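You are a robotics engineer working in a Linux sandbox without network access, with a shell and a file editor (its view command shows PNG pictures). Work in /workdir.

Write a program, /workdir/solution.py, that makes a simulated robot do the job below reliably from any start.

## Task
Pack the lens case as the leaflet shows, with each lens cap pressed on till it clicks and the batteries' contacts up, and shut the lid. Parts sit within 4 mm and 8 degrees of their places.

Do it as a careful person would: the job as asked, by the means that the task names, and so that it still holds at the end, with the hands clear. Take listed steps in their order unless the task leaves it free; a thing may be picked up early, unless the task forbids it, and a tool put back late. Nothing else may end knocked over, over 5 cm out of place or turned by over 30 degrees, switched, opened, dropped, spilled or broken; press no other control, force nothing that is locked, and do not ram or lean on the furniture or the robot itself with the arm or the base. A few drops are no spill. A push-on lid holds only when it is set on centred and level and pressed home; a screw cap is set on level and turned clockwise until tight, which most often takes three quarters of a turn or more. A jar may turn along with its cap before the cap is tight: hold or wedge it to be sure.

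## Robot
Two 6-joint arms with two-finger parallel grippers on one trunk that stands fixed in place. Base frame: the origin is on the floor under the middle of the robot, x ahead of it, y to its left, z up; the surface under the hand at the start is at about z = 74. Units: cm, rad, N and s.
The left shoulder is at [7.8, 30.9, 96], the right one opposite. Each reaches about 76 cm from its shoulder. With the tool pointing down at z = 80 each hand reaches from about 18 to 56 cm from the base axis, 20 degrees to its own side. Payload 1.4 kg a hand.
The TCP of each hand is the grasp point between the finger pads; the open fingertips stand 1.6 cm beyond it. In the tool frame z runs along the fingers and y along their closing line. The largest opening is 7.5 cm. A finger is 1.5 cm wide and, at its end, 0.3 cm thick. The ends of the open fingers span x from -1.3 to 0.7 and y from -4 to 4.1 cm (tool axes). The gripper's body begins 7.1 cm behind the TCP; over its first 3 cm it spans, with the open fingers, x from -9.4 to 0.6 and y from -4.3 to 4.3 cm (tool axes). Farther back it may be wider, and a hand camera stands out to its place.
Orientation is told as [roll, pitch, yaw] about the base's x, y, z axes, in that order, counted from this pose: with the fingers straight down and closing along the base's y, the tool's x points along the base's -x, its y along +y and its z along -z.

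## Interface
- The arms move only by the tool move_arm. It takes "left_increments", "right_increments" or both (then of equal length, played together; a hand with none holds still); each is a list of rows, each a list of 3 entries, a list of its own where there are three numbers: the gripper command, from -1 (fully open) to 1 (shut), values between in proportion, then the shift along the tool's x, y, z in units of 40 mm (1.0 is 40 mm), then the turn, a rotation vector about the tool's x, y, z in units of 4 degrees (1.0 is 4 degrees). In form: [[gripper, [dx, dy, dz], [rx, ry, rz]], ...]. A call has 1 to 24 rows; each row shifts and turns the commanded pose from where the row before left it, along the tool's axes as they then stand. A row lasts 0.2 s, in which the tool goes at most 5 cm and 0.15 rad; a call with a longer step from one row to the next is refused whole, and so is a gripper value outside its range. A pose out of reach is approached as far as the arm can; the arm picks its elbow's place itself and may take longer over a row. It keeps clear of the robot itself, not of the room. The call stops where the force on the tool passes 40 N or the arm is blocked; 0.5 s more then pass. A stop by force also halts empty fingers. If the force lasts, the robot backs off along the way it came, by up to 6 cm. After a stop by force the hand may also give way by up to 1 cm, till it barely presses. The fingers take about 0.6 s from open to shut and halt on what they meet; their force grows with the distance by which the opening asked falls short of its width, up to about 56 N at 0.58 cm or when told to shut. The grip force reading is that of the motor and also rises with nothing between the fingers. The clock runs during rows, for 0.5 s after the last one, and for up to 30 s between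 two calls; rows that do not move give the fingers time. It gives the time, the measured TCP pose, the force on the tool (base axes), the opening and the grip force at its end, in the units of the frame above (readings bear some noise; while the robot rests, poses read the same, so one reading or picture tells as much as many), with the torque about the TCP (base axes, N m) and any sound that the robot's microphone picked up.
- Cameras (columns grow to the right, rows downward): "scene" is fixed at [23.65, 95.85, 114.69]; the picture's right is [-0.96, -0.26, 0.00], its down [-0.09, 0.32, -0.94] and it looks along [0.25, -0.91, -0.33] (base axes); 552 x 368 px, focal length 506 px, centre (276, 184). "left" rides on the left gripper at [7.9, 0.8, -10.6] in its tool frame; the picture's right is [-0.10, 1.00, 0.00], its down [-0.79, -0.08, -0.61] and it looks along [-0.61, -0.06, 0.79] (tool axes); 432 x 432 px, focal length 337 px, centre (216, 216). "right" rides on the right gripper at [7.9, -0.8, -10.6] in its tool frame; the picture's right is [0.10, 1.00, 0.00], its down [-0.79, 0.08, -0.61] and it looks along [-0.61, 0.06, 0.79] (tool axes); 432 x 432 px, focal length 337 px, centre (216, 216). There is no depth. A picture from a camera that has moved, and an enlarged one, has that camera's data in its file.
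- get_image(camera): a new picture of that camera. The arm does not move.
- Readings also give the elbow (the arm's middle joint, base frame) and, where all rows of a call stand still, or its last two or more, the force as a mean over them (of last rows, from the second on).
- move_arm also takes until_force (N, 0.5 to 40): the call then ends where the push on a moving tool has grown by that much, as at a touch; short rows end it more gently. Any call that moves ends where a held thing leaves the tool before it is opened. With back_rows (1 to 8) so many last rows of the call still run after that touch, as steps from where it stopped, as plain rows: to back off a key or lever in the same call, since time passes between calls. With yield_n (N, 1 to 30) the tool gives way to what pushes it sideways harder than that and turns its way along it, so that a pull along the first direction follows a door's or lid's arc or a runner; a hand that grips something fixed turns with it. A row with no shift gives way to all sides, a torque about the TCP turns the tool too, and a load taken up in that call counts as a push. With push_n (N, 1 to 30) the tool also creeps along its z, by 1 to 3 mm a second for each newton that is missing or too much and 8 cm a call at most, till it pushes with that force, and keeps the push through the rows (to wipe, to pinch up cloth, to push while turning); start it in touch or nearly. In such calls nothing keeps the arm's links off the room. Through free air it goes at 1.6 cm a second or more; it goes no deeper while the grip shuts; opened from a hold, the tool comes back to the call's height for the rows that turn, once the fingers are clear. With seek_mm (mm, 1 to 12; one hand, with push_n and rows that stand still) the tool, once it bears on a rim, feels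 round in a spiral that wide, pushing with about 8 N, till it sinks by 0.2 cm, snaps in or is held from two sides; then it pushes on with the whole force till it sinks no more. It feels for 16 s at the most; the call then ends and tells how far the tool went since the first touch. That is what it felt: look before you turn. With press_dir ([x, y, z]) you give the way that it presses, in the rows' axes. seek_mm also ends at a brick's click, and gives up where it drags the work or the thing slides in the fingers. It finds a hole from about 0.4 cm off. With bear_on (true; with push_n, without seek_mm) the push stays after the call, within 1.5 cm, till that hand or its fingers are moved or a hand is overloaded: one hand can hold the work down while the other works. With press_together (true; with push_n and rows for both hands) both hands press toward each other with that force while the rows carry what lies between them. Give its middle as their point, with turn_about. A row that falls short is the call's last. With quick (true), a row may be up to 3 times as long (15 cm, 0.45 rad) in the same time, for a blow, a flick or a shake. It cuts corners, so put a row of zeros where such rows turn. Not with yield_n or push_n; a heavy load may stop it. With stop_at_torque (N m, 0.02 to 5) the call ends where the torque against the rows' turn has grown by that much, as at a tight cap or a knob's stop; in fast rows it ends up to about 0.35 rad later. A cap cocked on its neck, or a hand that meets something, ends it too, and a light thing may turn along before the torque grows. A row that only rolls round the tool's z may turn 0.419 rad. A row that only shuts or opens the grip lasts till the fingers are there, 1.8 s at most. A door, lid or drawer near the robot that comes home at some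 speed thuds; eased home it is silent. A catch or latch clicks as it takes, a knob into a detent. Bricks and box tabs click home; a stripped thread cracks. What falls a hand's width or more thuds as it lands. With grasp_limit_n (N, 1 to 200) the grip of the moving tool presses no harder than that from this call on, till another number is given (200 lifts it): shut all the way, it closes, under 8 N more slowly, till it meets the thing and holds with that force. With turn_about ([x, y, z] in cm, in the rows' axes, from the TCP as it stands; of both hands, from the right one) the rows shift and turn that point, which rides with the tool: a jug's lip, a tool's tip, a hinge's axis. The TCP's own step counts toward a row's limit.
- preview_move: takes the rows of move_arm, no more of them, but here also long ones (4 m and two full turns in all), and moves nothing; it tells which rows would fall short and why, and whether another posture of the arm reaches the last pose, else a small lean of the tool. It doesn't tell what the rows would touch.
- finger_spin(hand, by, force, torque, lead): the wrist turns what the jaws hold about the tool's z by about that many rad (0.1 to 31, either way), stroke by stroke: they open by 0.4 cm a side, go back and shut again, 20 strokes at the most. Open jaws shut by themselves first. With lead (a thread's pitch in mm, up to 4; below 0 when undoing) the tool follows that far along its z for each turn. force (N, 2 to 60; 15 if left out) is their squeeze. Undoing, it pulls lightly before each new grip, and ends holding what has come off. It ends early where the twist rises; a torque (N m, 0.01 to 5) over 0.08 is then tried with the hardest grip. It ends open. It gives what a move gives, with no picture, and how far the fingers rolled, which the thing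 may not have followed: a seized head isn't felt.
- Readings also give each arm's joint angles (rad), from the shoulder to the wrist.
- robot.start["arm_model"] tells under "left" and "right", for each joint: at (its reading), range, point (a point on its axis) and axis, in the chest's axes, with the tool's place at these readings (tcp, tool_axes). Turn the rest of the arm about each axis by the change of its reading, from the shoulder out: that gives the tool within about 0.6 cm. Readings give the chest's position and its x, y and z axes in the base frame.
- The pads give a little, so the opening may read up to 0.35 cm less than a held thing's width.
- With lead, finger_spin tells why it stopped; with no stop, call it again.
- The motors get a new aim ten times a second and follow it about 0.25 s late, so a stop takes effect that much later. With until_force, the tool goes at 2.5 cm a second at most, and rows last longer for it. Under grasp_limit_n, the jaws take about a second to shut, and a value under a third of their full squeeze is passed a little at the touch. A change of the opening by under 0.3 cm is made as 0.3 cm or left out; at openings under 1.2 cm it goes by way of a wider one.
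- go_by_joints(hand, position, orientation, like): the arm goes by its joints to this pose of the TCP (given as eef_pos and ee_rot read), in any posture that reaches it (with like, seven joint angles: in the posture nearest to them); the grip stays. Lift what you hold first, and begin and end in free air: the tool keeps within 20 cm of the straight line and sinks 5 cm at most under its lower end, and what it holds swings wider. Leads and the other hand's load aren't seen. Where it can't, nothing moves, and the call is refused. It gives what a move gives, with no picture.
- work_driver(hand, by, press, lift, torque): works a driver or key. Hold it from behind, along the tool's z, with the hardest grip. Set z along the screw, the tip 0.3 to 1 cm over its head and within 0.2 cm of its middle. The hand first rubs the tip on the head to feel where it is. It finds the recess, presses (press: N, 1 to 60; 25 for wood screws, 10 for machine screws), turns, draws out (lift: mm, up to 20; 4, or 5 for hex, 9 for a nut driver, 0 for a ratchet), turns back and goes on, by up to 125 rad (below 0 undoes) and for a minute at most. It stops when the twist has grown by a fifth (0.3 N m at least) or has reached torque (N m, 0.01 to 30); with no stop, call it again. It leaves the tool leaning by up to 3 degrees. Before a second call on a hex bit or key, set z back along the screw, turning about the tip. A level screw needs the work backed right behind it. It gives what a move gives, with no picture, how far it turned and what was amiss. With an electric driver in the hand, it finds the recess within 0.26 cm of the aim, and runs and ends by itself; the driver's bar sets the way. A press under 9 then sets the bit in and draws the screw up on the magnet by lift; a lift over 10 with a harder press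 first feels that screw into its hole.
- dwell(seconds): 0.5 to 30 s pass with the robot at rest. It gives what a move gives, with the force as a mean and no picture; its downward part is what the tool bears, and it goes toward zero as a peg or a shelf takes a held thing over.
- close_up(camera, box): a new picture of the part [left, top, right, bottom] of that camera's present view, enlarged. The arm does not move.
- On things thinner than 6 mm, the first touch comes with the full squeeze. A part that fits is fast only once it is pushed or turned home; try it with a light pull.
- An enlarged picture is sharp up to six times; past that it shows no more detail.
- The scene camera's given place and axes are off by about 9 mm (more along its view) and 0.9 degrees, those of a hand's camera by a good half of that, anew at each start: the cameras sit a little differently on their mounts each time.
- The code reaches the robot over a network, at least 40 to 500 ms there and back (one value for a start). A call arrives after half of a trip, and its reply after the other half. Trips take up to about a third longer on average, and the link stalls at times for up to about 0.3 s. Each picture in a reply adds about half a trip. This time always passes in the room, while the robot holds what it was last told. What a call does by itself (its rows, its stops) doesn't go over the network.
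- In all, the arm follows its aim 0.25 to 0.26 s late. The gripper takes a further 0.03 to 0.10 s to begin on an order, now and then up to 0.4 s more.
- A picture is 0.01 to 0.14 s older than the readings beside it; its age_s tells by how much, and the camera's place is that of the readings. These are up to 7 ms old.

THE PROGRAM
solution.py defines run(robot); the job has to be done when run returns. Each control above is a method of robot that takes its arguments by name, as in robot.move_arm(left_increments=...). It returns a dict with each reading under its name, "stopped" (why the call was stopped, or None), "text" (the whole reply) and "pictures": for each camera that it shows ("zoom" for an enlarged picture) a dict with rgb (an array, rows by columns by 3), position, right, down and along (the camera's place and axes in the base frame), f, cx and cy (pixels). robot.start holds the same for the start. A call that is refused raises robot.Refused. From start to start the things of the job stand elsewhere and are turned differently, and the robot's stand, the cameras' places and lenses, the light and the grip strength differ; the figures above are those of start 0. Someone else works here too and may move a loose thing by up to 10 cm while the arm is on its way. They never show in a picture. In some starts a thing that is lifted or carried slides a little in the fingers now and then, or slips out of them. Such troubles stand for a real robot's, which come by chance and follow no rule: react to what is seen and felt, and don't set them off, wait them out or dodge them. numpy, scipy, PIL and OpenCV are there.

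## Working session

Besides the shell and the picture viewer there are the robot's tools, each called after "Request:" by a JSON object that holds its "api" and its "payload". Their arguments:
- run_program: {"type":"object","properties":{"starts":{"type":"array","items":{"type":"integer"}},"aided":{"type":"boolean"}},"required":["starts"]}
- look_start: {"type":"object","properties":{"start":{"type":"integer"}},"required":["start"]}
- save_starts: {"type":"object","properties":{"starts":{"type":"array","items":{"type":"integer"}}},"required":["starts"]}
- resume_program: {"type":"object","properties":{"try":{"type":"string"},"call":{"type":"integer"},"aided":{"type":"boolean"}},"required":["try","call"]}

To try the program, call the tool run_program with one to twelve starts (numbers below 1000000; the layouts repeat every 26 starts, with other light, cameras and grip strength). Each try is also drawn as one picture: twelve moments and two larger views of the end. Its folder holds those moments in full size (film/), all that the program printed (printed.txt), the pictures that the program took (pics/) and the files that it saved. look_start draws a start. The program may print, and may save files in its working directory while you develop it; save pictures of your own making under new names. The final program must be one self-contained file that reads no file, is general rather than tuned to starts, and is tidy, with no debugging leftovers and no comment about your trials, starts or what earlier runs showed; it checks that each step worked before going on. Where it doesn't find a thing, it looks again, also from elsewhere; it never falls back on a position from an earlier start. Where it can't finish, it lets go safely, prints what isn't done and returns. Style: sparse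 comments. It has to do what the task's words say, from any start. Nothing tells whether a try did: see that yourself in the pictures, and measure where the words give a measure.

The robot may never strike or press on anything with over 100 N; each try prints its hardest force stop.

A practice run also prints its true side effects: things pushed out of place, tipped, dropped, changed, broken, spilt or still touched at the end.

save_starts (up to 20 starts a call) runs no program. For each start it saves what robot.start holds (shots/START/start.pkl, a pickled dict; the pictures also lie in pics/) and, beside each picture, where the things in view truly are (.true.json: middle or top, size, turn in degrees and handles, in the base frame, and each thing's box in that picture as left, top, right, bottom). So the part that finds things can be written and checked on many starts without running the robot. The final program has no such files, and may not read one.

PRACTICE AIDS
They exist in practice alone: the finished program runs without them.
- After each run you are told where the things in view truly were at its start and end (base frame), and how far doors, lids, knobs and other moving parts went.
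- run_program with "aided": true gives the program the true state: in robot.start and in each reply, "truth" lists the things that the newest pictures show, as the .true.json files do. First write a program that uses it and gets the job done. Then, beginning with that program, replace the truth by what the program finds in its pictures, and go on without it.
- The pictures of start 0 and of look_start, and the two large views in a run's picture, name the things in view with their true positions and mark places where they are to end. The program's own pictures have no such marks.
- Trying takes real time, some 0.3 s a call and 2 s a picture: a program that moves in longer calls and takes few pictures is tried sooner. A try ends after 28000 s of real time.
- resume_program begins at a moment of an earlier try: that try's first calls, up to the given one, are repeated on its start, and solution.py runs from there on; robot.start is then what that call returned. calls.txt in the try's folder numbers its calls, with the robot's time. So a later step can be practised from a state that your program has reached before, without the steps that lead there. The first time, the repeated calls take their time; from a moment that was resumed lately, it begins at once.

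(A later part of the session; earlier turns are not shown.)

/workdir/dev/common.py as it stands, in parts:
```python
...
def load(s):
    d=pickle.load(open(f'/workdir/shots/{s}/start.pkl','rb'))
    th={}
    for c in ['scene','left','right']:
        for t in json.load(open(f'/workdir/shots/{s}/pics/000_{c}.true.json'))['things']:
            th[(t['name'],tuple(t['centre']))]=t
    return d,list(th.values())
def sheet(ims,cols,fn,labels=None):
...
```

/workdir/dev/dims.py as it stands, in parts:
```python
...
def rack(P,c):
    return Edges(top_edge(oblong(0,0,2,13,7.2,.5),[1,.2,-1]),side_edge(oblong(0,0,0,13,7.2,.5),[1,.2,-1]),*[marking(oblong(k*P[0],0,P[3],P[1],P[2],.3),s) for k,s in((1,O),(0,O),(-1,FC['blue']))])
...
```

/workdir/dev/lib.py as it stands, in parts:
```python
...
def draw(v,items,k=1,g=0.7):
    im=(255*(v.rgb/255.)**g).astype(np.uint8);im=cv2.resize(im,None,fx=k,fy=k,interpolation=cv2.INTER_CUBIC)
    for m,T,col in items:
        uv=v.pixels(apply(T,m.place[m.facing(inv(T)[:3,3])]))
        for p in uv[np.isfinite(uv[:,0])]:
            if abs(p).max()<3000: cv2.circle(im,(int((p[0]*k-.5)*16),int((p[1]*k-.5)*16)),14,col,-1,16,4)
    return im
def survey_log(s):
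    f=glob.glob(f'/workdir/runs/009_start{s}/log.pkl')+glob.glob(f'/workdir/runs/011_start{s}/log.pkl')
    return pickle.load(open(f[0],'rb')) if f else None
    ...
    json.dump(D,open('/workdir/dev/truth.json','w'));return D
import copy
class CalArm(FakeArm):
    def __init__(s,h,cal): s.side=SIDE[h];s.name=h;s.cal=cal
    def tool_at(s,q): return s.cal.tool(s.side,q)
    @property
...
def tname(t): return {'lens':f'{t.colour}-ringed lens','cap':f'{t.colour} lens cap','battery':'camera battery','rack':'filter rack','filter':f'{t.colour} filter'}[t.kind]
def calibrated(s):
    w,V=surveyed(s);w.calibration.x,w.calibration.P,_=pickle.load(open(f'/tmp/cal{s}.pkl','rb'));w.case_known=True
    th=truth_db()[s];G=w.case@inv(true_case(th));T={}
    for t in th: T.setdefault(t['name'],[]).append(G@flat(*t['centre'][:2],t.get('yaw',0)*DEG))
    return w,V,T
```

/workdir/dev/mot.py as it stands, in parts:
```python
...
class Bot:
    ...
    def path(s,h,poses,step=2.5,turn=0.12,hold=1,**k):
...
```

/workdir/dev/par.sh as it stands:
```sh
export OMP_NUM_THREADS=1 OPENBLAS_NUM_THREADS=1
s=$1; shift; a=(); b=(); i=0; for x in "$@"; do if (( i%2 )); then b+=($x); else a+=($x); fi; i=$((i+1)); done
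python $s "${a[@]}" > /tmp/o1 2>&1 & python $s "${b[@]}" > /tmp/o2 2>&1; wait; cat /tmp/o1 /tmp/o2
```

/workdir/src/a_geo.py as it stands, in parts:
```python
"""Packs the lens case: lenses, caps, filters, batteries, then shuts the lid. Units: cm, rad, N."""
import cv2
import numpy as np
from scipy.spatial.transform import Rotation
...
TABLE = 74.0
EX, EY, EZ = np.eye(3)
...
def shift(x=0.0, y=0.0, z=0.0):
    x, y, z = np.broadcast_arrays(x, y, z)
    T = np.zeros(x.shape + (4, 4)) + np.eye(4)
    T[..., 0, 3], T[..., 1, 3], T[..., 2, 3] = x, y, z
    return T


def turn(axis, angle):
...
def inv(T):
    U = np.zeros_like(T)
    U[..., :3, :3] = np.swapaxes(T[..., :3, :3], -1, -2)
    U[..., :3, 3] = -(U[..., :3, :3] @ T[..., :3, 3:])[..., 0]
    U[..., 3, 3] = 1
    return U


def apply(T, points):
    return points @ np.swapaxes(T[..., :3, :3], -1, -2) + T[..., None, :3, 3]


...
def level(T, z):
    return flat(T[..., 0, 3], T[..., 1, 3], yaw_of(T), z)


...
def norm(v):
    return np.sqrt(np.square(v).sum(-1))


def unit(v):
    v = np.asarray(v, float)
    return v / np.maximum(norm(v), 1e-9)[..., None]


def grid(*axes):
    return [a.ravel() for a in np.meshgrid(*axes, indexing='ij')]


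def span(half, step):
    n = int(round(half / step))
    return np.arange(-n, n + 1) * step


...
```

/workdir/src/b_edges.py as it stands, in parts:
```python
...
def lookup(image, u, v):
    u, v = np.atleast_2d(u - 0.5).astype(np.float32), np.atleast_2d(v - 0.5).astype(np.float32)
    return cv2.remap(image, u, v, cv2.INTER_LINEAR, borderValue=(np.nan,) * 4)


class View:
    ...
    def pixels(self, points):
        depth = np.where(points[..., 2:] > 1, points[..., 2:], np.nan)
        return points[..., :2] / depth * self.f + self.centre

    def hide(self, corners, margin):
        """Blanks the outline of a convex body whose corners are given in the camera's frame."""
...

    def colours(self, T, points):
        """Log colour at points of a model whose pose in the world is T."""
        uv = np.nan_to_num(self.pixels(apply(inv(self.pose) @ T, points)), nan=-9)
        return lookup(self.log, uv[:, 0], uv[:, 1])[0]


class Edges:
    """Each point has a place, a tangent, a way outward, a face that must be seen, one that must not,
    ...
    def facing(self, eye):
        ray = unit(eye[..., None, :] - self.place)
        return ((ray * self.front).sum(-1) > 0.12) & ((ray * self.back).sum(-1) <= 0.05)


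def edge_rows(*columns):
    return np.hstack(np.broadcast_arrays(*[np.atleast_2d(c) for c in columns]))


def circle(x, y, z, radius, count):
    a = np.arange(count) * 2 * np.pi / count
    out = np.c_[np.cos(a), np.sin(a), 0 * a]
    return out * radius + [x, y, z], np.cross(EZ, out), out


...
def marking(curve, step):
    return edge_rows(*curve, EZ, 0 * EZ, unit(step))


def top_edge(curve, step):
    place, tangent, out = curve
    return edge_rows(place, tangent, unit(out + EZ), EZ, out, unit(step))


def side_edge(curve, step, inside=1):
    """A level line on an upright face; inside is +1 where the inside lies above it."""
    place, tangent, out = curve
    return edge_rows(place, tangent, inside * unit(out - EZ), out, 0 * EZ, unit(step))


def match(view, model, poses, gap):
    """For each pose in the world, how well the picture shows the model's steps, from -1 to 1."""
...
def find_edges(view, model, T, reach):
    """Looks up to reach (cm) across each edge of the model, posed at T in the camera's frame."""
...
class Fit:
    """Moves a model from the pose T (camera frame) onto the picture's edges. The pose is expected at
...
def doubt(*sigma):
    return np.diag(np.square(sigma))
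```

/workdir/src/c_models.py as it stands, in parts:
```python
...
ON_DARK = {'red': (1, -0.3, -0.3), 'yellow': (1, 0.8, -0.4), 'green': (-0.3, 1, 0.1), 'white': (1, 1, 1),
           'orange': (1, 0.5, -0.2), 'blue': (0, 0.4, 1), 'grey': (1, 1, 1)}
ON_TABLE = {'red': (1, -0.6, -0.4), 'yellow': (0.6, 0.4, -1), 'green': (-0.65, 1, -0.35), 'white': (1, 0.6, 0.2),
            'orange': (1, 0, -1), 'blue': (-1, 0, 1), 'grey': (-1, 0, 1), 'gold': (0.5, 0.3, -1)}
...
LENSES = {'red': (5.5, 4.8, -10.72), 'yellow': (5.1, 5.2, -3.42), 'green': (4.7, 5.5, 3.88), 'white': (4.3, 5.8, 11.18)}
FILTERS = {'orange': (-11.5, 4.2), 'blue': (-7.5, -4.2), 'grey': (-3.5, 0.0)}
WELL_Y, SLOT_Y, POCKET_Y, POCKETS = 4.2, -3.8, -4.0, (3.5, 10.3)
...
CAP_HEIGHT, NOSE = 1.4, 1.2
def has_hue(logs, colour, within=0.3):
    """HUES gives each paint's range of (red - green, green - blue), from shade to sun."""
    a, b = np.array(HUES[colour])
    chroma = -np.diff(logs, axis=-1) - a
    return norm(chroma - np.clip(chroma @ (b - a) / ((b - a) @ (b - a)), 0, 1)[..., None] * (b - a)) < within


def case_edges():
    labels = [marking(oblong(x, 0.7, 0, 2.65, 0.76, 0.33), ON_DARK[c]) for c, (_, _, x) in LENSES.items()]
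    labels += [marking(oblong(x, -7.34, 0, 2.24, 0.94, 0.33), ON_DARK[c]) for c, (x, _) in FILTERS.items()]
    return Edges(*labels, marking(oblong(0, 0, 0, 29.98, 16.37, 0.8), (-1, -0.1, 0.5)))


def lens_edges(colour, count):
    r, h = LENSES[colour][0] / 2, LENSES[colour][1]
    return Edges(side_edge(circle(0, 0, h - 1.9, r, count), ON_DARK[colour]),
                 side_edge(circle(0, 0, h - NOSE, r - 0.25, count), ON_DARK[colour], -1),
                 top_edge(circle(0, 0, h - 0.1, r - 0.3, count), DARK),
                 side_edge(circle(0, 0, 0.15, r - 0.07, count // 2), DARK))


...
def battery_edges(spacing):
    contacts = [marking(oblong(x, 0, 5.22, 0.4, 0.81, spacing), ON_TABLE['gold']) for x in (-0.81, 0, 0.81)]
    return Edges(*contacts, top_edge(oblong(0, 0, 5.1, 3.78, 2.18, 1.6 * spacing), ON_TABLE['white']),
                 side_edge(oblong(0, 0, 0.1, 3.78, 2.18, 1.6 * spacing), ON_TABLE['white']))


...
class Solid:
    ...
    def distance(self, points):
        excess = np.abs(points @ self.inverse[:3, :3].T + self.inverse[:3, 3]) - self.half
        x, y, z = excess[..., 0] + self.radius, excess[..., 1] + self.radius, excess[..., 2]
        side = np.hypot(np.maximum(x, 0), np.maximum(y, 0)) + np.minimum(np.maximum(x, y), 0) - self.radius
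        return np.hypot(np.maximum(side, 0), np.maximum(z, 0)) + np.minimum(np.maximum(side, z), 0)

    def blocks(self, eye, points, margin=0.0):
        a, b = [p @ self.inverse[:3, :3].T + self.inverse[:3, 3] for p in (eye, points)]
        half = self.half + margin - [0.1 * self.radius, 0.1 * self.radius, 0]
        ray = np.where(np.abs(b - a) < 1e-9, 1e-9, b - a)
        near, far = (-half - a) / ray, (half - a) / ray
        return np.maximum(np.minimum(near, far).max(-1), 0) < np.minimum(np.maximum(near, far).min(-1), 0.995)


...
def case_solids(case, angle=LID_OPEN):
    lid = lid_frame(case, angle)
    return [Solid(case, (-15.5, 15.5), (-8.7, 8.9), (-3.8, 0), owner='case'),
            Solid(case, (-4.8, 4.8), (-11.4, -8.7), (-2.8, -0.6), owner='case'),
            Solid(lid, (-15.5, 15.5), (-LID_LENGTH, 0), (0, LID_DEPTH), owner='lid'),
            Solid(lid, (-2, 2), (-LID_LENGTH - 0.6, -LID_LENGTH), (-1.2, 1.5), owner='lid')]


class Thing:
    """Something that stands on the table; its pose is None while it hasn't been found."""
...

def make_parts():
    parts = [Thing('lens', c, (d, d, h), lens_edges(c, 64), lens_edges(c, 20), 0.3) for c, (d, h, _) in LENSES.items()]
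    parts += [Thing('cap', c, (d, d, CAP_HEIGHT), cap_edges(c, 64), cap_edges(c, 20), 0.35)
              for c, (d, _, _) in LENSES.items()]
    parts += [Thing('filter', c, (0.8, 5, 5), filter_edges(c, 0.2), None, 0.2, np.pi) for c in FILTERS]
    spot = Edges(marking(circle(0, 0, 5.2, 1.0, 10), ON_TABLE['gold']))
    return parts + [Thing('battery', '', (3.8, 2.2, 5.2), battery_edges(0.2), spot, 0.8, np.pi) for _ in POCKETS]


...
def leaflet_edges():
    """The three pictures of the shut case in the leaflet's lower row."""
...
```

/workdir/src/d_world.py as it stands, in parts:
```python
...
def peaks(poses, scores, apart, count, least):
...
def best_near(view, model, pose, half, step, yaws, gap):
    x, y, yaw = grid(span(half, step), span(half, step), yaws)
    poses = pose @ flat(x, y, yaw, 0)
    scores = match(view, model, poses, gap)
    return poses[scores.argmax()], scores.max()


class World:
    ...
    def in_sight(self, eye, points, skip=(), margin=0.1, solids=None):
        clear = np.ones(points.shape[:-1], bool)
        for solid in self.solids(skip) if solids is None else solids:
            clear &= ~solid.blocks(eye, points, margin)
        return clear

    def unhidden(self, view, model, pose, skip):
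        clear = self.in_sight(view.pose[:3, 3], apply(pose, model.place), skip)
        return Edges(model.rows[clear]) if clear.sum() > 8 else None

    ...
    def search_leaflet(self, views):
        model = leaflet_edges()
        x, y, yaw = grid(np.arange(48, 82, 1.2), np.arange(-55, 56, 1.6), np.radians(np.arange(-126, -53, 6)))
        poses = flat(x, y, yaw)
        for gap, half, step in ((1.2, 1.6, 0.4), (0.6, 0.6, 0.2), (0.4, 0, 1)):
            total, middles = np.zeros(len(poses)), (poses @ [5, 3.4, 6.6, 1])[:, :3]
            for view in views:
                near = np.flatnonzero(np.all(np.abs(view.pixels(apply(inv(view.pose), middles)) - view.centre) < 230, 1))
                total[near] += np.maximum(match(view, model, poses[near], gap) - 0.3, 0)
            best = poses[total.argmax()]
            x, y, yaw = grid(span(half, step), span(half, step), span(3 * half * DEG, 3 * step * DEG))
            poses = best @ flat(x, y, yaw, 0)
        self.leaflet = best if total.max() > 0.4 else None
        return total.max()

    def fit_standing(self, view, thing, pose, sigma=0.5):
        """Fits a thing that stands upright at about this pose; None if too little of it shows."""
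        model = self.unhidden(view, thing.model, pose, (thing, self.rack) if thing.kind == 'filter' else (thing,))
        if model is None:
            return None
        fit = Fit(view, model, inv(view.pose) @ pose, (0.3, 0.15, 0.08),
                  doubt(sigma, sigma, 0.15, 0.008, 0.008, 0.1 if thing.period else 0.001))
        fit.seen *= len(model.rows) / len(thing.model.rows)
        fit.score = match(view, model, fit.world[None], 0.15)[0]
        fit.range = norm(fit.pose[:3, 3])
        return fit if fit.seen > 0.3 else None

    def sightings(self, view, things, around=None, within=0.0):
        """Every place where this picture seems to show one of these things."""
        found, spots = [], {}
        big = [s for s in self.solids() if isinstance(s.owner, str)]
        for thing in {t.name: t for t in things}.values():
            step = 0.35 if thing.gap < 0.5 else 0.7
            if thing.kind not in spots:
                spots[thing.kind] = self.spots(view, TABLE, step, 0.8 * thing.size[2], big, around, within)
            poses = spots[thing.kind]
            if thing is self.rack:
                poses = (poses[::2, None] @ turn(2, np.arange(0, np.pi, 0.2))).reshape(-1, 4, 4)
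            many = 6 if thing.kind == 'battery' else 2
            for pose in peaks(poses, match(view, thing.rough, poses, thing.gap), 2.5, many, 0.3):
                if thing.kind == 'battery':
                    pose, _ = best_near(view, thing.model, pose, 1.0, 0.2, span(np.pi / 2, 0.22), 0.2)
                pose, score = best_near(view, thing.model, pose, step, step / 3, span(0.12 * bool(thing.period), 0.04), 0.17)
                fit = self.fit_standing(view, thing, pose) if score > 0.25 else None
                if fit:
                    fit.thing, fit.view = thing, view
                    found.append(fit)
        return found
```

```bash
cd /workdir; python - <<'E'
p='src/c_models.py';s=open(p).read()
s=s.replace('''    def blocks(self, eye''','''    def corners(self):
        return apply(self.pose, np.c_[tuple(grid(*[(-h, h) for h in self.half]))])

    def blocks(self, eye''',1)
open(p,'w').write(s)
p='src/a_geo.py';s=open(p).read()
s=s.replace("import cv2\n","import copy\n\nimport cv2\n",1)
open(p,'w').write(s)
p='src/b_edges.py';s=open(p).read()
s=s.replace('''    def colours(self''','''    def without(self, solids):
        view = copy.copy(self)
        view.log = self.log.copy()
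        for solid in solids:
            view.hide(apply(inv(self.pose), solid.corners()), 0.01)
        return view

    def colours(self''',1)
s=s.replace("        return lookup(self.log, uv[:, 0], uv[:, 1])[0]","        return lookup(self.log, uv[:, 0], uv[:, 1])[0] if len(uv) else np.zeros((0, 3))")
open(p,'w').write(s)
p='src/d_world.py';s=open(p).read()
s=s.replace("        model = leaflet_edges()\n","        model, views = leaflet_edges(), [view.without(case_solids(self.case)) for view in views]\n")
s=s.replace("        self.leaflet = best if total.max() > 0.4 else None\n","        self.leaflet = best if total.max() > 0.7 else None\n")
i=s.index('    def fit_standing')
s=s[:i]+'''    def fit_standing(self, view, thing, pose, sigma=0.5):
        """Fits a thing that stands upright at about this pose; None if the picture doesn't show it there."""
        model = self.unhidden(view, thing.model, pose, (thing, self.rack) if thing.kind == 'filter' else (thing,))
        if model is None:
            return None
        fit = Fit(view, model, inv(view.pose) @ pose, (0.3, 0.15, 0.08),
                  doubt(sigma, sigma, 0.15, 0.008, 0.008, 0.1 if thing.period else 0.001))
        fit.seen *= len(model.rows) / len(thing.model.rows)
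        if fit.seen < 0.3 or fit.count < 10 or not thing.painted(view, model, fit):
            return None
        fit.thing, fit.view = thing, view
        fit.merit = max(match(view, model, fit.world[None], 0.15)[0], 0) * fit.support * min(fit.seen + 0.2, 1)
        return fit

    def sightings(self, view, things, around=None, within=0.0):
        """Every place where this picture seems to show one of these things."""
        found, spots = [], {}
        big = [s for s in self.solids() if isinstance(s.owner, str)]
        for thing in {t.name: t for t in things}.values():
            step = 0.35 if thing.gap < 0.5 else 0.7
            if thing.kind not in spots:
                spots[thing.kind] = self.spots(view, TABLE, step, 0.8 * thing.size[2], big, around, within)
            poses = thing.plausible(view, spots[thing.kind])
            if thing is self.rack:
                poses = (poses[::2, None] @ turn(2, np.arange(0, np.pi, 0.2))).reshape(-1, 4, 4)
            many = 5 if thing.kind == 'battery' else 1 + 2 * (thing.colour == 'white')
            for pose in peaks(poses, match(view, thing.rough, poses, thing.gap), 2.5, many, 0.3):
                if thing.kind == 'battery':
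                    pose, _ = best_near(view, thing.model, pose, 1.0, 0.2, span(np.pi / 2, 0.22), 0.2)
                pose, score = best_near(view, thing.model, pose, step, step / 3, span(0.12 * bool(thing.period), 0.04), 0.17)
                found.append(self.fit_standing(view, thing, pose) if score > 0.25 else None)
        return [fit for fit in found if fit and fit.merit > 0.15]

    def assign(self, fits, things):
        """Gives the things, the surest first, the places on which their sightings agree."""
        while True:
            solids, names = self.solids(), [t.name for t in things if t.pose is None]
            fits = [f for f in fits if f.thing.name in names
                    and all(s.distance(f.world[:3, 3] + EZ * 0.7) > 0.3 * f.thing.size[1] for s in solids)]
            groups = [[g for g in fits if g.thing.name == f.thing.name and norm(g.world[:2, 3] - f.world[:2, 3]) < 1.2]
                      for f in fits]
            votes = [sum(g.merit ** 3 for g in group) for group in groups]
            if not fits or max(votes) < 0.1:
                return
            best = max(groups[int(np.argmax(votes))], key=lambda f: f.merit / norm(f.pose[:3, 3]))
            thing = next(t for t in things if t.name == best.thing.name and t.pose is None)
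            thing.pose, thing.votes = level(best.world, TABLE), max(votes)
            if thing is self.rack:
                self.fill_rack([g.view for g in groups[int(np.argmax(votes))]])

    def fill_rack(self, views):
        """Tells the filters in the rack's three slots apart by how warm their colour is."""
        top = np.c_[tuple(grid([0], span(2, 0.5), [4.95]))]
        slots = [self.rack.pose @ shift(x, 0, RACK_FLOOR) for x in RACK_SLOTS]
        logs = [np.vstack([view.colours(slot, top) for view in views]) for slot in slots]
        warmth = [np.nan_to_num(log[:, 0] - log[:, 2]).sum() / (np.isfinite(log[:, 0]).sum() + 1) for log in logs]
        for colour, k in zip(('blue', 'grey', 'orange'), np.argsort(warmth)):
            self.part('filter', colour).pose = slots[k]
        self.warmth = warmth

    def part(self, kind, colour):
        return next(p for p in self.parts if (p.kind, p.colour) == (kind, colour))
'''
open(p,'w').write(s)
p='src/c_models.py';s=open(p).read()
s=s.replace("FILTERS = {'orange': (-11.5, 4.2), 'blue': (-7.5, -4.2), 'grey': (-3.5, 0.0)}","FILTERS = {'orange': -11.5, 'blue': -7.5, 'grey': -3.5}\nRACK_SLOTS, RACK_FLOOR = (-4.2, 0, 4.2), 0.6")
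s=s.replace("for c, (x, _) in FILTERS.items()]","for c, x in FILTERS.items()]")
s=s.replace('''

def make_parts''','''
    def plausible(self, view, poses):
        """Those of the poses at which a point or two of the thing would have about the right colour."""
        if self.kind == 'cap':
            return poses[has_hue(view.colours(shift(z=CAP_HEIGHT), poses[:, :3, 3]), self.colour, 0.45)]
        if self.kind == 'lens' and self.colour != 'white':
            toward = unit((view.pose[:3, 3] - poses[:, :3, 3]) * [1, 1, 0]) * (self.size[0] / 2 - 0.05)
            return poses[np.any([has_hue(view.colours(shift(z=self.size[2] - drop), poses[:, :3, 3] + toward * out),
                                         self.colour, 0.4) for drop, out in ((1.4, 1), (1.1, 0.9), (1.7, 1.1))], 0)]
        if self.kind == 'rack':
            logs = [view.colours(shift(x, y, 2), poses[:, :3, 3]) for x, y in zip(*grid(span(2, 2), span(2, 2)))]
            return poses[np.sum([log[:, 0] > log[:, 2] + 0.1 for log in logs], 0) >= 4]
        return poses

    def painted(self, view, model, fit):
        if self.kind not in ('lens', 'cap'):
            return True
        rows = [k for k in fit.index if model.step[k, :2].sum() > -1]
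        logs = view.colours(fit.world, (model.place - (0.13 if self.kind == 'lens' else 0.4) * model.out)[rows])
        return has_hue(logs, self.colour).sum() > 0.6 * max(len(rows), 8)


def make_parts''',1)
open(p,'w').write(s)
p='src/b_edges.py';s=open(p).read()
s=s.replace("        return lookup(self.log, uv[:, 0], uv[:, 1])[0] if len(uv) else np.zeros((0, 3))","        chunks = [lookup(self.log, *uv[k:k + 30000].T)[0] for k in range(0, len(uv), 30000)]\n        return np.vstack(chunks + [np.zeros((0, 3))])")
open(p,'w').write(s)
E
cat > dev/tparts.py <<'E'
from lib import *
for s in map(int,sys.argv[1:]):
    if survey_log(s) is None: continue
    w,V,T=calibrated(s);t0=time.process_time();w.search_leaflet(V)
    things=[p for p in w.parts if p.kind!='filter']+[w.rack]
    F=sum([w.sightings(v,things) for v in V],[]);w.assign(F,things);out=[];es=[]
    for t in w.parts+[w.rack]:
        if tname(t) not in T: out.append(f'{t.name}:notruth({t.pose is not None})');continue
        if t.pose is None: out.append(f'{t.name}:MISSING');continue
        e=min(norm(x[:2,3]-t.pose[:2,3]) for x in T[tname(t)]);es.append(e)
        if e>1 or getattr(t,'votes',1)<0.5: out.append(f'{t.name}:e{e:.1f} v{getattr(t,"votes",1):.2f}')
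    false=[(round(float(f.merit),2),f.thing.name) for f in F if tname(f.thing) in T and min(norm(x[:2,3]-f.world[:2,3]) for x in T[tname(f.thing)])>1.5]
    print(s,'t%.0f'%(time.process_time()-t0),w.leaflet is not None,'e%.2f'%np.median(es),out,sorted(false)[-2:],np.round(getattr(w,'warmth',0),1),flush=True)
E
bash dev/par.sh dev/tparts.py $(seq 0 24)
```

```text
0 t15 True e0.25 ['yellow cap:MISSING'] [(0.42, 'white lens'), (0.59, 'white lens')] [ 1.2  0.1 -1.5]
2 t16 True e0.28 [] [(0.34, 'white cap'), (0.36, 'white cap')] [ 1.3  0.1 -1.3]
4 t19 True e0.21 ['green lens:e0.2 v0.34', 'battery:MISSING'] [(0.34, 'white lens'), (0.36, 'white cap')] [ 1.2  0.3 -0.9]
6 t22 True e0.35 ['red lens:e0.4 v0.35', 'white lens:e0.4 v0.39', 'red cap:e0.4 v0.30', 'battery:MISSING'] [(0.48, 'white cap'), (0.54, 'white lens')] [ 1.5  0.3 -1.3]
8 t20 True e0.16 ['red lens:e0.3 v0.43', 'yellow lens:e0.2 v0.45', 'battery:MISSING'] [(0.46, 'white cap'), (0.46, 'white cap')] [ 1.   0.  -1.5]
10 t19 True e0.24 ['yellow cap:e0.3 v0.29', 'battery:MISSING'] [(0.29, 'white cap'), (0.57, 'white lens')] [ 1.1  0.  -1. ]
12 t20 True e0.15 ['green lens:MISSING', 'battery:MISSING'] [(0.36, 'rack'), (0.41, 'rack')] [ 1.2  0.1 -1.6]
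14 t17 True e0.10 ['red lens:e0.3 v0.12', 'yellow lens:e0.3 v0.24'] [(0.43, 'white cap'), (0.44, 'white cap')] [ 1.5  0.3 -1.4]
16 t18 True e0.16 ['red lens:MISSING', 'green lens:e0.3 v0.32'] [(0.41, 'yellow cap'), (0.42, 'white cap')] [ 1.2  0.  -1.2]
18 t21 True e0.21 ['battery:MISSING'] [(0.7, 'white cap'), (0.75, 'white lens')] [ 1.6 -0.1 -1.5]
20 t21 True e0.23 [] [(0.59, 'white cap'), (0.62, 'white cap')] [ 1.4 -0.1 -1.3]
24 t20 True e0.16 ['red lens:e0.2 v0.33', 'yellow lens:MISSING'] [(0.45, 'rack'), (0.45, 'white cap')] [ 1.8  0.3 -1.4]
1 t16 True e0.24 ['white lens:MISSING', 'battery:e0.5 v0.50', 'battery:MISSING'] [(0.38, 'white cap'), (0.41, 'rack')] [ 1.1  0.1 -0.9]
3 t19 True e0.36 [] [(0.4, 'white cap'), (0.41, 'white cap')] [ 1.  -0.1 -1.5]
5 t20 True e0.16 [] [(0.42, 'white cap'), (0.43, 'white lens')] [ 1.4 -0.1 -1.5]
7 t18 True e0.37 ['red lens:MISSING', 'orange filter:e1.3 v1.00', 'blue filter:e1.2 v1.00', 'grey filter:e1.3 v1.00', 'battery:MISSING', 'rack:e1.3 v2.29'] [(0.48, 'rack'), (0.5, 'rack')] [ 0.5  0.3 -0.2]
9 t19 True e0.12 [] [(0.37, 'white cap'), (0.39, 'white cap')] [ 1.6 -0.1 -1.5]
11 t17 True e0.10 ['red lens:e0.1 v0.19', 'yellow lens:MISSING', 'green cap:e0.2 v0.40', 'battery:e0.0 v0.44'] [(0.49, 'white lens'), (0.51, 'white cap')] [ 1.6 -0.1 -1.4]
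13 t20 True e0.26 ['red lens:e0.2 v0.17', 'white lens:e0.2 v0.34', 'white cap:e34.4 v0.21'] [(0.4, 'white cap'), (0.5, 'white cap')] [ 1.3  0.2 -1.6]
15 t18 True e0.16 [] [(0.32, 'white cap'), (0.34, 'white lens')] [ 0.9  0.1 -1.2]
17 t18 True e0.22 ['yellow lens:e0.4 v0.27'] [(0.44, 'white cap'), (0.46, 'white cap')] [ 1.6  0.1 -1.6]
19 t19 False e0.22 ['white cap:e0.4 v0.37', 'rack:e0.2 v0.22'] [(0.41, 'white cap'), (0.45, 'white lens')] [ 1.2 -0.  -1.4]
21 t22 True e0.17 ['red lens:e0.3 v0.44', 'yellow lens:e0.1 v0.13', 'white lens:e0.4 v0.40', 'white cap:MISSING'] [(0.35, 'white cap'), (0.7, 'white lens')] [ 1.   0.2 -1.4]
23 t21 False e2.35 ['red lens:e2.2 v0.55', 'yellow lens:e2.7 v1.04', 'green lens:e3.0 v1.45', 'white lens:e2.4 v0.33', 'orange filter:e2.9 v1.00', 'blue filter:e2.7 v1.00', 'grey filter:e2.7 v1.00', 'battery:MISSING', 'rack:e2.7 v0.16'] [(0.75, 'green lens'), (0.78, 'yellow lens')] [ 0.8  0.3 -0. ]
```

```bash
cd /workdir; cat > dev/tp3.py <<'E'
from lib import *
for s in map(int,sys.argv[1:]):
    if survey_log(s) is None: continue
    w,V,T=calibrated(s);R=[]
    things=[p for p in w.parts if p.kind!='filter']+[w.rack]
    for i,v in enumerate(V):
        F=w.sightings(v,things)
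        for t in {t.name:t for t in things}.values():
            for P in T.get(tname(t),[]):
                m=w.unhidden(v,t.model,P,())
                if m is None: continue
                fc=m.facing(inv(inv(v.pose)@P)[:3,3]);vis=np.isfinite(v.colours(P,m.place[fc])[:,0]).sum()/t.model.facing(inv(inv(v.pose)@P)[:3,3]).sum()
                if vis<0.8: continue
                Q,sc=best_near(v,t.model,P,0.8,0.15,span(0.12*bool(t.period),0.04),0.17);f=w.fit_standing(v,t,Q)
                got=[g.merit for g in F if g.thing.name==t.name and norm(g.world[:2,3]-P[:2,3])<1.2]
                ray=v.pose[:3,3]-P[:3,3];uv=v.pixels(apply(inv(v.pose),P[None,:3,3]+[0,0,t.size[2]*.6]))[0]
                crop=cv2.getRectSubPix(draw(v,[(t.model,inv(v.pose)@Q,(255,0,255))],2),(160,160),(float(uv[0]*2),float(uv[1]*2)))
                R.append((s,i,t.name,f.merit if f else 0,max(got+[0]),norm(ray),np.degrees(np.arccos(ray[2]/norm(ray))),sc,f.support if f else 0,crop))
    pickle.dump(R,open(f'/tmp/vis{s}.pkl','wb'))
E
bash dev/par.sh dev/tp3.py 1 4 6 7 8 10 11 12 13 16 21 24; cat > /tmp/v.py <<'E'
import sys;sys.path.insert(0,'/workdir/dev')
from lib import *
R=sum([pickle.load(open(f,'rb')) for f in glob.glob('/tmp/vis*.pkl')],[])
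for n in sorted({r[2] for r in R}):
    a=np.array([r[3:9] for r in R if r[2]==n]);print(n,len(a),'merit at truth',np.percentile(a[:,0],[10,25,50,75]).round(2),'score',np.median(a[:,4]).round(2),'search missed',((a[:,0]>0.4)&(a[:,1]<0.6*a[:,0])).mean().round(2))
bad=[r for r in R if r[4]<0.35];rng=np.random.default_rng(0);bad=[bad[k] for k in sorted(rng.permutation(len(bad))[:60],key=lambda k:bad[k][2])]
sheet([r[9] for r in bad],12,'view/a.png',[f'{r[3]:.2f} {r[4]:.2f} {r[7]:.1f}' for r in bad])
E
python /tmp/v.py
```

```text
battery 144 merit at truth [0.24 0.5  0.84 0.93] score 0.92 search missed 0.49
green cap 50 merit at truth [0.52 0.6  0.67 0.79] score 0.97 search missed 0.04
green lens 61 merit at truth [0.13 0.44 0.58 0.73] score 0.86 search missed 0.03
rack 75 merit at truth [0.47 0.55 0.68 0.8 ] score 0.86 search missed 0.24
red cap 62 merit at truth [0.64 0.7  0.84 0.9 ] score 1.0 search missed 0.1
red lens 52 merit at truth [0.23 0.3  0.4  0.52] score 0.7 search missed 0.02
white cap 45 merit at truth [0.5  0.64 0.77 0.88] score 1.0 search missed 0.09
white lens 49 merit at truth [0.4  0.57 0.67 0.78] score 0.9 search missed 0.1
yellow cap 76 merit at truth [0.57 0.67 0.82 0.93] score 0.99 search missed 0.11
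yellow lens 56 merit at truth [0.18 0.42 0.55 0.63] score 0.83 search missed 0.04
```

View /workdir/view/a.png

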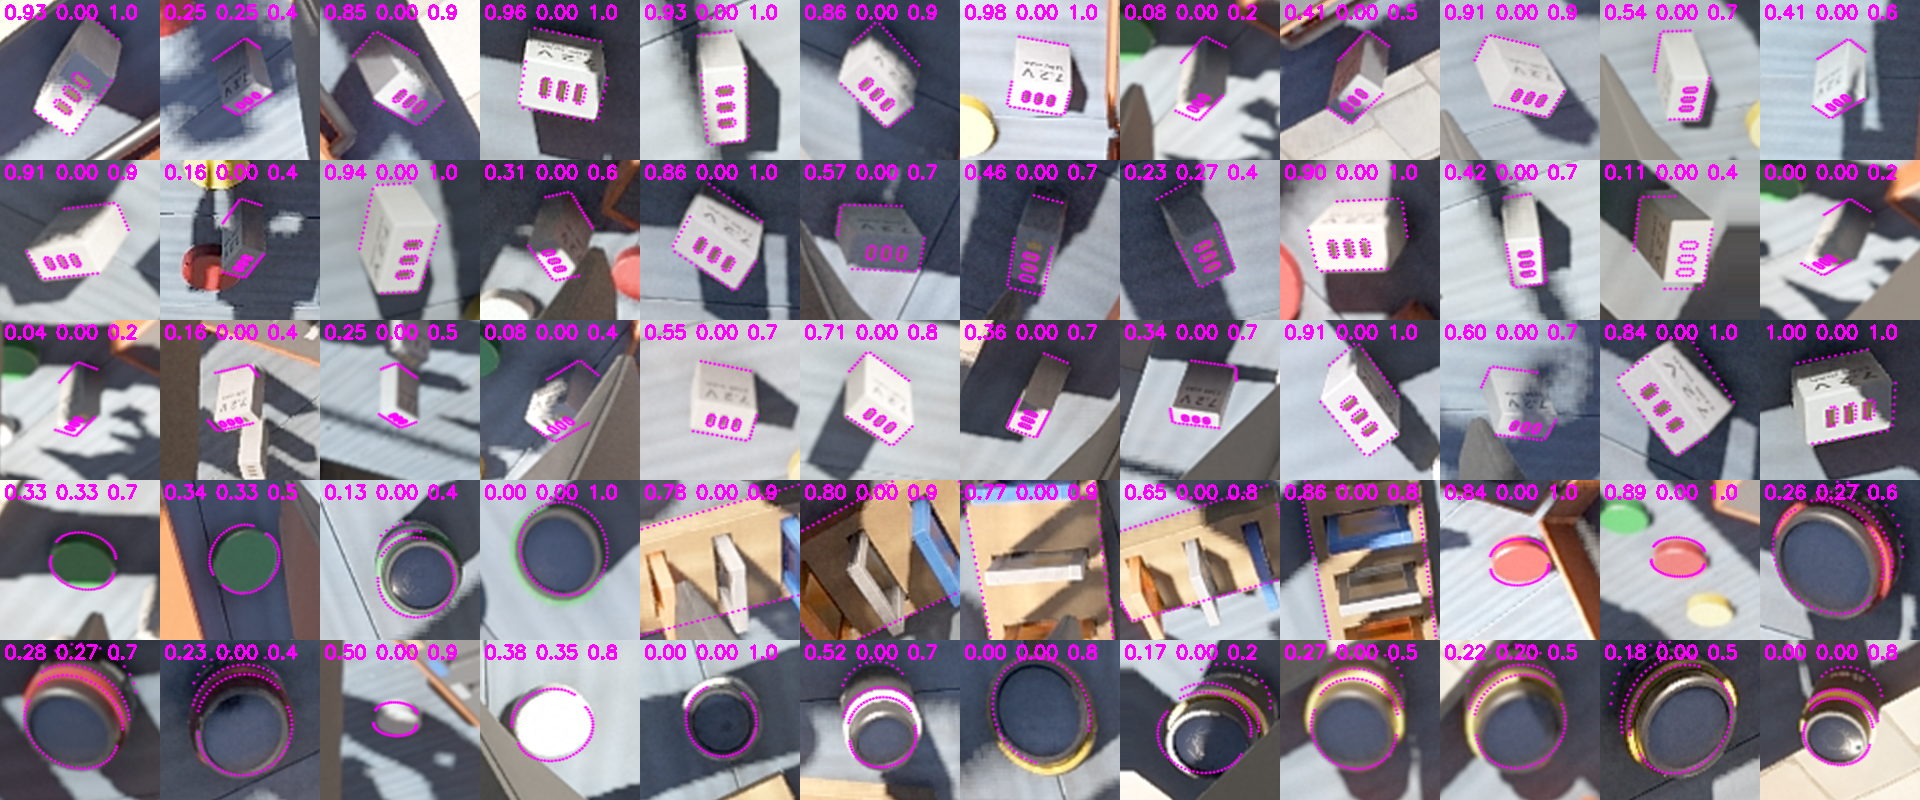

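```bash
cd /workdir; python - <<'E'
p='src/c_models.py';s=open(p).read()
s=s.replace('''    return Edges(side_edge(circle(0, 0, h - 1.9, r, count), ON_DARK[colour]),
''','''    place, tangent, out = circle(0, 0, h - NOSE - 0.05, r, count)
    return Edges(edge_rows(place, tangent, unit(out + EZ), unit(out + 0.3 * EZ), out - 0.07 * EZ, unit(ON_TABLE[colour])),
                 side_edge(circle(0, 0, h - 1.9, r, count), ON_DARK[colour]),
''')
s=s.replace('''    spot = Edges(marking(circle(0, 0, 5.2, 1.0, 10), ON_TABLE['gold']))
    return parts + [Thing('battery', '', (3.8, 2.2, 5.2), battery_edges(0.2), spot, 0.8, np.pi) for _ in POCKETS]''',
'''    return parts + [Thing('battery', '', (3.8, 2.2, 5.2), battery_edges(0.2), battery_edges(0.8), 0.22, np.pi)
                    for _ in POCKETS]''')
s=s.replace('''        if self.kind == 'rack':
            logs = [view.colours(shift(x, y, 2), poses[:, :3, 3]) for x, y in zip(*grid(span(2, 2), span(2, 2)))]
            return poses[np.sum([log[:, 0] > log[:, 2] + 0.1 for log in logs], 0) >= 4]
        return poses
''','''        if self.kind == 'rack':
            logs = [view.colours(shift(x, y, 2), poses[:, :3, 3]) for x, y in zip(*grid(span(2, 2), span(2, 2)))]
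            poses = poses[np.sum([log[:, 0] > log[:, 2] + 0.1 for log in logs], 0) >= 4]
        if self.kind == 'battery':
            gold = [view.colours(shift(x, y, 5.2), poses[:, :3, 3]) @ unit(ON_TABLE['gold'])
                    for x, y in ((0, 0), (0.7, 0.7), (-0.7, 0.7), (0.7, -0.7), (-0.7, -0.7))]
            poses = poses[gold[0] > np.sort(gold[1:], 0)[2] + 0.08]
        return (poses[:, None] @ turn(2, np.arange(0, self.period + 0.01, 0.21))).reshape(-1, 4, 4)
''')
open(p,'w').write(s)
p='src/d_world.py';s=open(p).read()
i=s.index('            step = 0.35 if');j=s.index('                found.append(self.fit_standing')
s=s[:i]+'''            step = 1.1 * thing.gap
            if thing.kind not in spots:
                spots[thing.kind] = self.spots(view, TABLE, step, 0.8 * thing.size[2], big, around, within)
            poses = thing.plausible(view, spots[thing.kind])
            many = 1 if thing.colour in ('red', 'green') else 3
            for pose in peaks(poses, match(view, thing.rough, poses, thing.gap), 2.5, many, 0.3):
                pose, score = best_near(view, thing.model, pose, step, step / 3, span(0.12 * bool(thing.period), 0.04), 0.17)
'''+s[j:]
open(p,'w').write(s)
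E
bash dev/par.sh dev/tparts.py $(seq 0 24)
```

```text
0 t14 True e0.25 ['yellow cap:MISSING'] [(0.35, 'white lens'), (0.36, 'rack')] [ 1.2  0.1 -1.5]
2 t16 True e0.28 [] [(0.36, 'white cap'), (0.5, 'rack')] [ 1.3  0.2 -1.3]
4 t17 True e0.21 ['green lens:e0.3 v0.31'] [(0.36, 'white cap'), (0.41, 'rack')] [ 1.2  0.3 -0.9]
6 t20 True e0.36 ['red lens:e0.4 v0.35', 'white lens:e0.5 v0.35', 'red cap:e0.4 v0.30'] [(0.37, 'white cap'), (0.48, 'white cap')] [ 1.5  0.3 -1.2]
8 t22 True e0.18 ['red lens:e0.3 v0.35', 'yellow lens:e0.2 v0.47'] [(0.45, 'white cap'), (0.46, 'white cap')] [ 1.   0.  -1.5]
10 t18 True e0.22 ['yellow cap:e0.3 v0.27'] [(0.36, 'rack'), (0.5, 'rack')] [ 1.1  0.  -1. ]
12 t17 True e0.13 ['green lens:MISSING'] [(0.44, 'rack'), (0.55, 'rack')] [ 1.2  0.1 -1.5]
14 t19 True e0.10 ['red lens:e0.3 v0.11', 'yellow lens:e0.3 v0.23'] [(0.43, 'white cap'), (0.58, 'rack')] [ 1.5  0.3 -1.4]
16 t18 True e0.16 ['red lens:MISSING', 'green lens:e0.2 v0.28'] [(0.42, 'yellow cap'), (0.55, 'rack')] [ 1.2  0.  -1.2]
18 t18 True e0.19 [] [(0.55, 'rack'), (0.68, 'white cap')] [ 1.4 -0.1 -1.5]
20 t18 True e0.22 [] [(0.52, 'white cap'), (0.58, 'white cap')] [ 1.4 -0.1 -1.3]
24 t14 True e0.19 ['red lens:e0.2 v0.35', 'yellow lens:MISSING'] [(0.44, 'rack'), (0.45, 'white cap')] [ 1.8  0.3 -1.4]
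1 t15 True e0.22 ['white lens:MISSING', 'green cap:e0.5 v0.49'] [(0.37, 'white cap'), (0.44, 'rack')] [ 1.1  0.1 -0.9]
3 t18 True e0.39 [] [(0.42, 'rack'), (0.46, 'rack')] [ 1.  -0.1 -1.5]
5 t17 True e0.23 ['green lens:e0.1 v0.48'] [(0.38, 'white cap'), (0.48, 'white cap')] [ 1.4 -0.1 -1.5]
7 t19 True e0.35 ['red lens:MISSING', 'orange filter:e1.3 v1.00', 'blue filter:e1.2 v1.00', 'grey filter:e1.3 v1.00', 'rack:e1.3 v2.91'] [(0.5, 'rack'), (0.52, 'rack')] [ 0.8  0.3 -0.3]
9 t22 True e0.12 [] [(0.4, 'white cap'), (0.45, 'rack')] [ 1.6 -0.1 -1.5]
11 t17 True e0.11 ['red lens:e0.1 v0.23', 'yellow lens:MISSING', 'green cap:e0.2 v0.40'] [(0.44, 'white cap'), (0.56, 'white cap')] [ 1.6 -0.1 -1.4]
13 t17 True e0.25 ['red lens:e0.0 v0.19', 'white cap:e34.4 v0.25'] [(0.44, 'rack'), (0.49, 'white cap')] [ 1.3  0.2 -1.6]
15 t16 True e0.16 ['green lens:e0.1 v0.46'] [(0.4, 'rack'), (0.52, 'rack')] [ 0.9  0.1 -1.3]
17 t20 True e0.22 ['yellow lens:e0.4 v0.29'] [(0.43, 'white cap'), (0.48, 'white cap')] [ 1.6  0.1 -1.5]
19 t14 False e0.22 ['white cap:MISSING', 'rack:e0.2 v0.21'] [(0.36, 'white cap'), (0.38, 'white cap')] [ 1.2 -0.  -1.4]
21 t16 True e0.30 ['red lens:e0.3 v0.40', 'yellow lens:e0.0 v0.16', 'white lens:e0.4 v0.40', 'white cap:MISSING'] [(0.36, 'rack'), (0.38, 'white cap')] [ 1.1  0.2 -1.4]
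23 t16 False e1.91 ['red lens:e1.4 v0.32', 'yellow lens:e2.7 v0.76', 'green lens:e3.0 v1.07', 'white lens:e2.4 v0.22', 'orange filter:e2.9 v1.00', 'blue filter:e2.7 v1.00', 'grey filter:e2.7 v1.00', 'rack:e2.7 v0.13'] [(0.67, 'yellow lens'), (0.68, 'green lens')] [ 0.8  0.3 -0. ]
```

```bash
cd /workdir; cat > /tmp/v.py <<'E'
import sys;sys.path.insert(0,'/workdir/dev')
from lib import *
ims=[];L=[];St=[]
for s,col in ((11,'yellow'),(24,'yellow'),(16,'red'),(14,'red'),(21,'yellow'),(13,'red')):
    w,V,T=calibrated(s);t=w.part('lens',col);P=T[tname(t)][0]
    for v in V:
        uv=v.pixels(apply(inv(v.pose),P[None,:3,3]+[0,0,3]))[0]
        if not np.isfinite(v.colours(P,np.array([[0,0,4.]]))).all() or not w.in_sight(v.pose[:3,3],P[None,:3,3]+[0,0,4]).all(): continue
        Q,sc=best_near(v,t.model,P,0.8,0.15,[0],0.17);f=Fit(v,t.model,inv(v.pose)@Q,(0.3,0.15,0.08),doubt(.5,.5,.15,.008,.008,.001));g=w.fit_standing(v,t,Q)
        m=Edges(t.model.rows[f.index]) if f.count else t.model
        im=draw(v,[(t.model,f.pose,(255,0,255)),(m,f.pose,(0,255,255))],3)
        ims.append(cv2.getRectSubPix(im,(240,240),(float(uv[0]*3),float(uv[1]*3))));L.append(f'{s} sc{sc:.2f} su{f.support:.2f} m{g.merit if g else 0:.2f}')
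sheet(ims[:32],8,'view/a.png',L)
E
python /tmp/v.py
```

```text
(no output)
```

View /workdir/view/a.png

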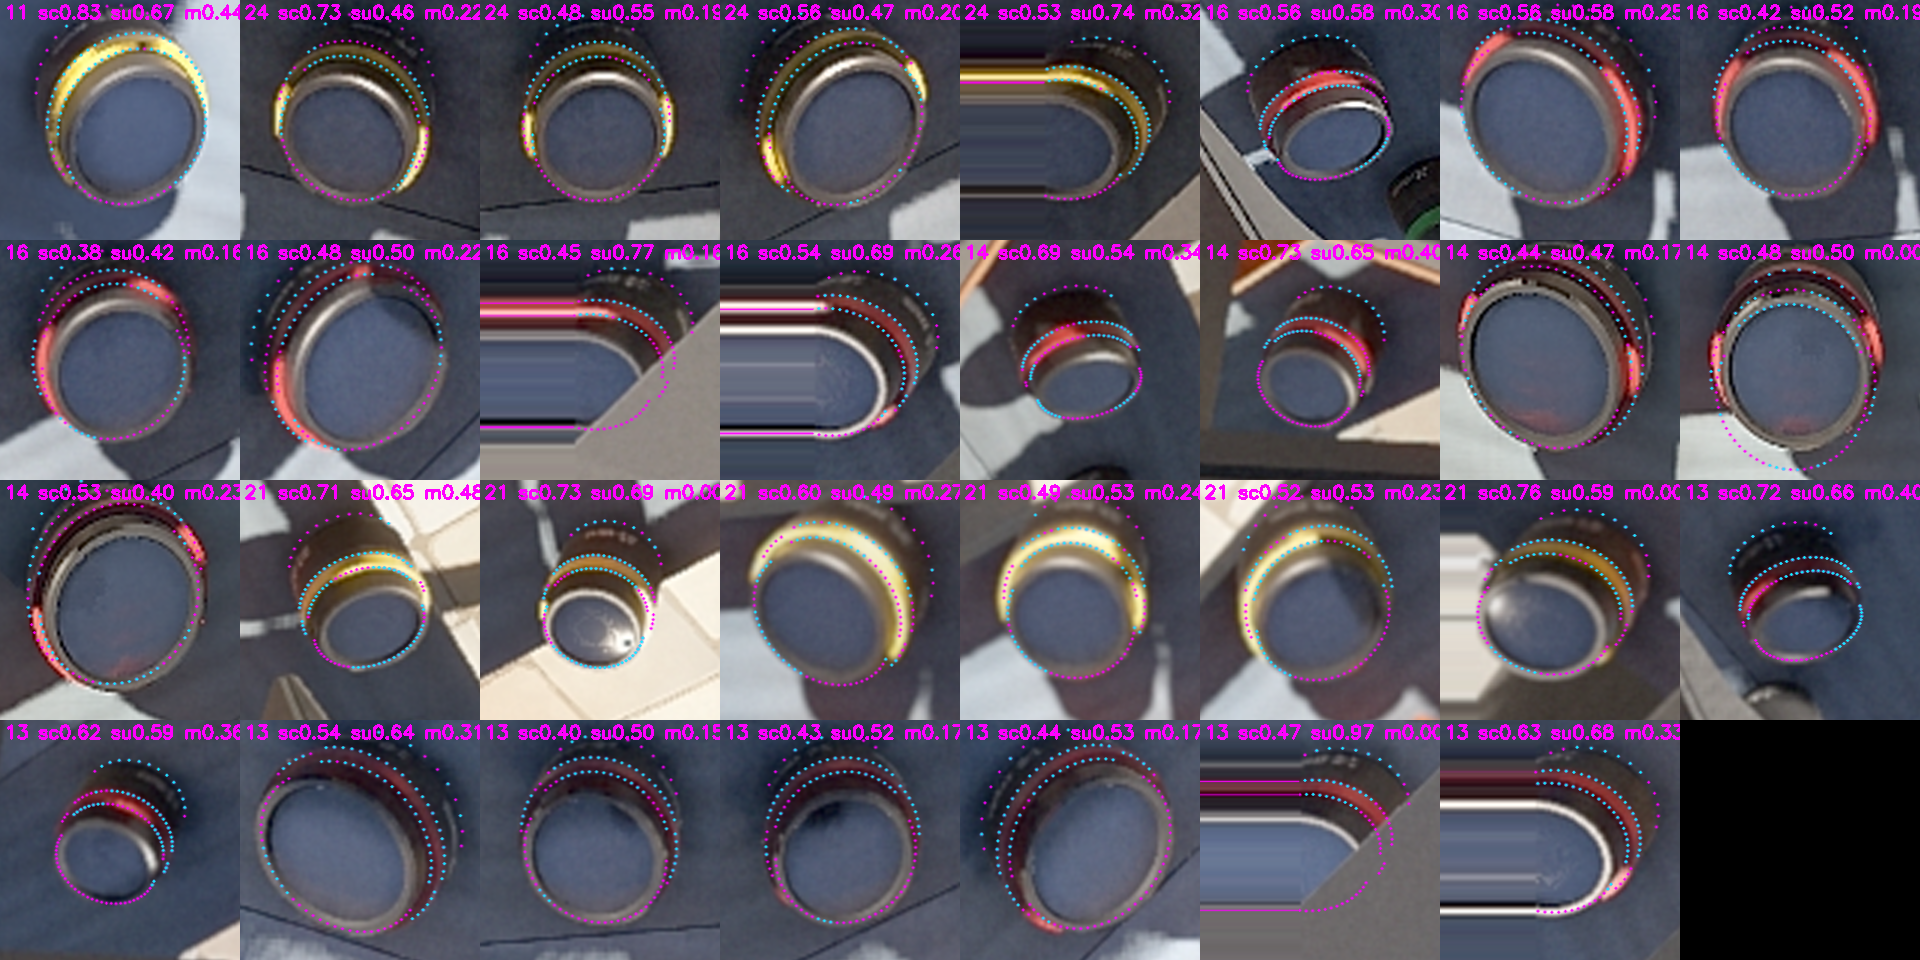

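```bash
cd /workdir; cat > /tmp/v.py <<'E'
import sys;sys.path.insert(0,'/workdir/dev')
from lib import *
C=[]
for s in (1,2,6,9,11,13,14,16,21,24):
    w,V,T=calibrated(s)
    for t in w.parts[:4]:
      P=T[tname(t)][0]
      for v in V:
        pts=np.array([[x,y,z] for x in(-2.5,2.5) for y in(-2.5,2.5) for z in(0,5.)])
        if not np.isfinite(v.colours(P,pts)).all() or not w.in_sight(v.pose[:3,3],apply(P,pts)).all(): continue
        Q,sc=best_near(v,t.model,P,0.8,0.15,[0],0.17);f=Fit(v,t.model,inv(v.pose)@Q,(0.3,0.15,0.08),doubt(.5,.5,.15,.008,.008,.001));C.append((v,t,f.world))
print(len(C))
def test(name,mk):
    sc=[];su=[]
    for v,t,P in C:
        m=Edges(mk(t.size[0]/2,t.size[2]));sc.append(match(v,m,P[None],0.15)[0]);i,fo,n,g=find_edges(v,m,inv(v.pose)@P,0.08);su.append(g.mean() if len(g) else np.nan)
    print(name,np.percentile(sc,[10,25,50]).round(2),np.nanpercentile(su,[10,25,50]).round(2))
for st in ((-1,-1,-1),(1,0,-1),(0.6,-0.2,-1),(0.2,-0.3,-1)):
    test(f'rim {st}',lambda r,h:top_edge(circle(0,0,h-0.1,r-0.3,64),st))
    test(f'foot {st}',lambda r,h:side_edge(circle(0,0,0.15,r-0.07,64),st))
for d in (0.45,0.5,0.55,0.6,0.65):
  for z in (0.05,0.2):
    test(f'glass {d} {z}',lambda r,h:marking(circle(0,0,h-z,r-d,64),(-1,0,1)))
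for st in ((-1,-0.3,0.6),(-0.6,0.2,1)): test(f'glass {st}',lambda r,h:marking(circle(0,0,h-.1,r-.55,64),st))
E
python /tmp/v.py
```

```text
125
rim (-1, -1, -1) [-0.16  0.08  0.53] [0.57 0.69 0.87]
foot (-1, -1, -1) [-0.09  0.38  0.79] [0.58 0.81 0.96]
rim (1, 0, -1) [-0.04  0.13  0.32] [0.14 0.26 0.42]
foot (1, 0, -1) [0.15 0.22 0.3 ] [0.14 0.37 0.5 ]
rim (0.6, -0.2, -1) [0.06 0.4  0.68] [0.44 0.62 0.86]
foot (0.6, -0.2, -1) [0.36 0.48 0.72] [0.68 0.87 1.  ]
rim (0.2, -0.3, -1) [-0.06  0.22  0.69] [0.26 0.4  0.66]
foot (0.2, -0.3, -1) [0.17 0.52 0.8 ] [0.6  0.74 0.91]
glass 0.45 0.05 [-0.1   0.03  0.16] [0.05 0.28 0.42]
glass 0.45 0.2 [-0.09  0.05  0.2 ] [0.08 0.28 0.41]
glass 0.5 0.05 [-0.03  0.15  0.26] [0.19 0.41 0.56]
glass 0.5 0.2 [-0.01  0.16  0.29] [0.27 0.42 0.55]
glass 0.55 0.05 [0.03 0.23 0.39] [0.25 0.5  0.67]
glass 0.55 0.2 [0.05 0.26 0.41] [0.3  0.52 0.69]
glass 0.6 0.05 [0.07 0.33 0.49] [0.24 0.56 0.75]
glass 0.6 0.2 [0.09 0.33 0.49] [0.28 0.55 0.75]
glass 0.65 0.05 [0.09 0.37 0.56] [0.23 0.58 0.8 ]
glass 0.65 0.2 [0.11 0.39 0.55] [0.26 0.59 0.78]
glass (-1, -0.3, 0.6) [0.09 0.38 0.62] [0.66 0.75 0.89]
glass (-0.6, 0.2, 1) [-0.4  -0.29 -0.03] [0.43 0.56 0.72]
```

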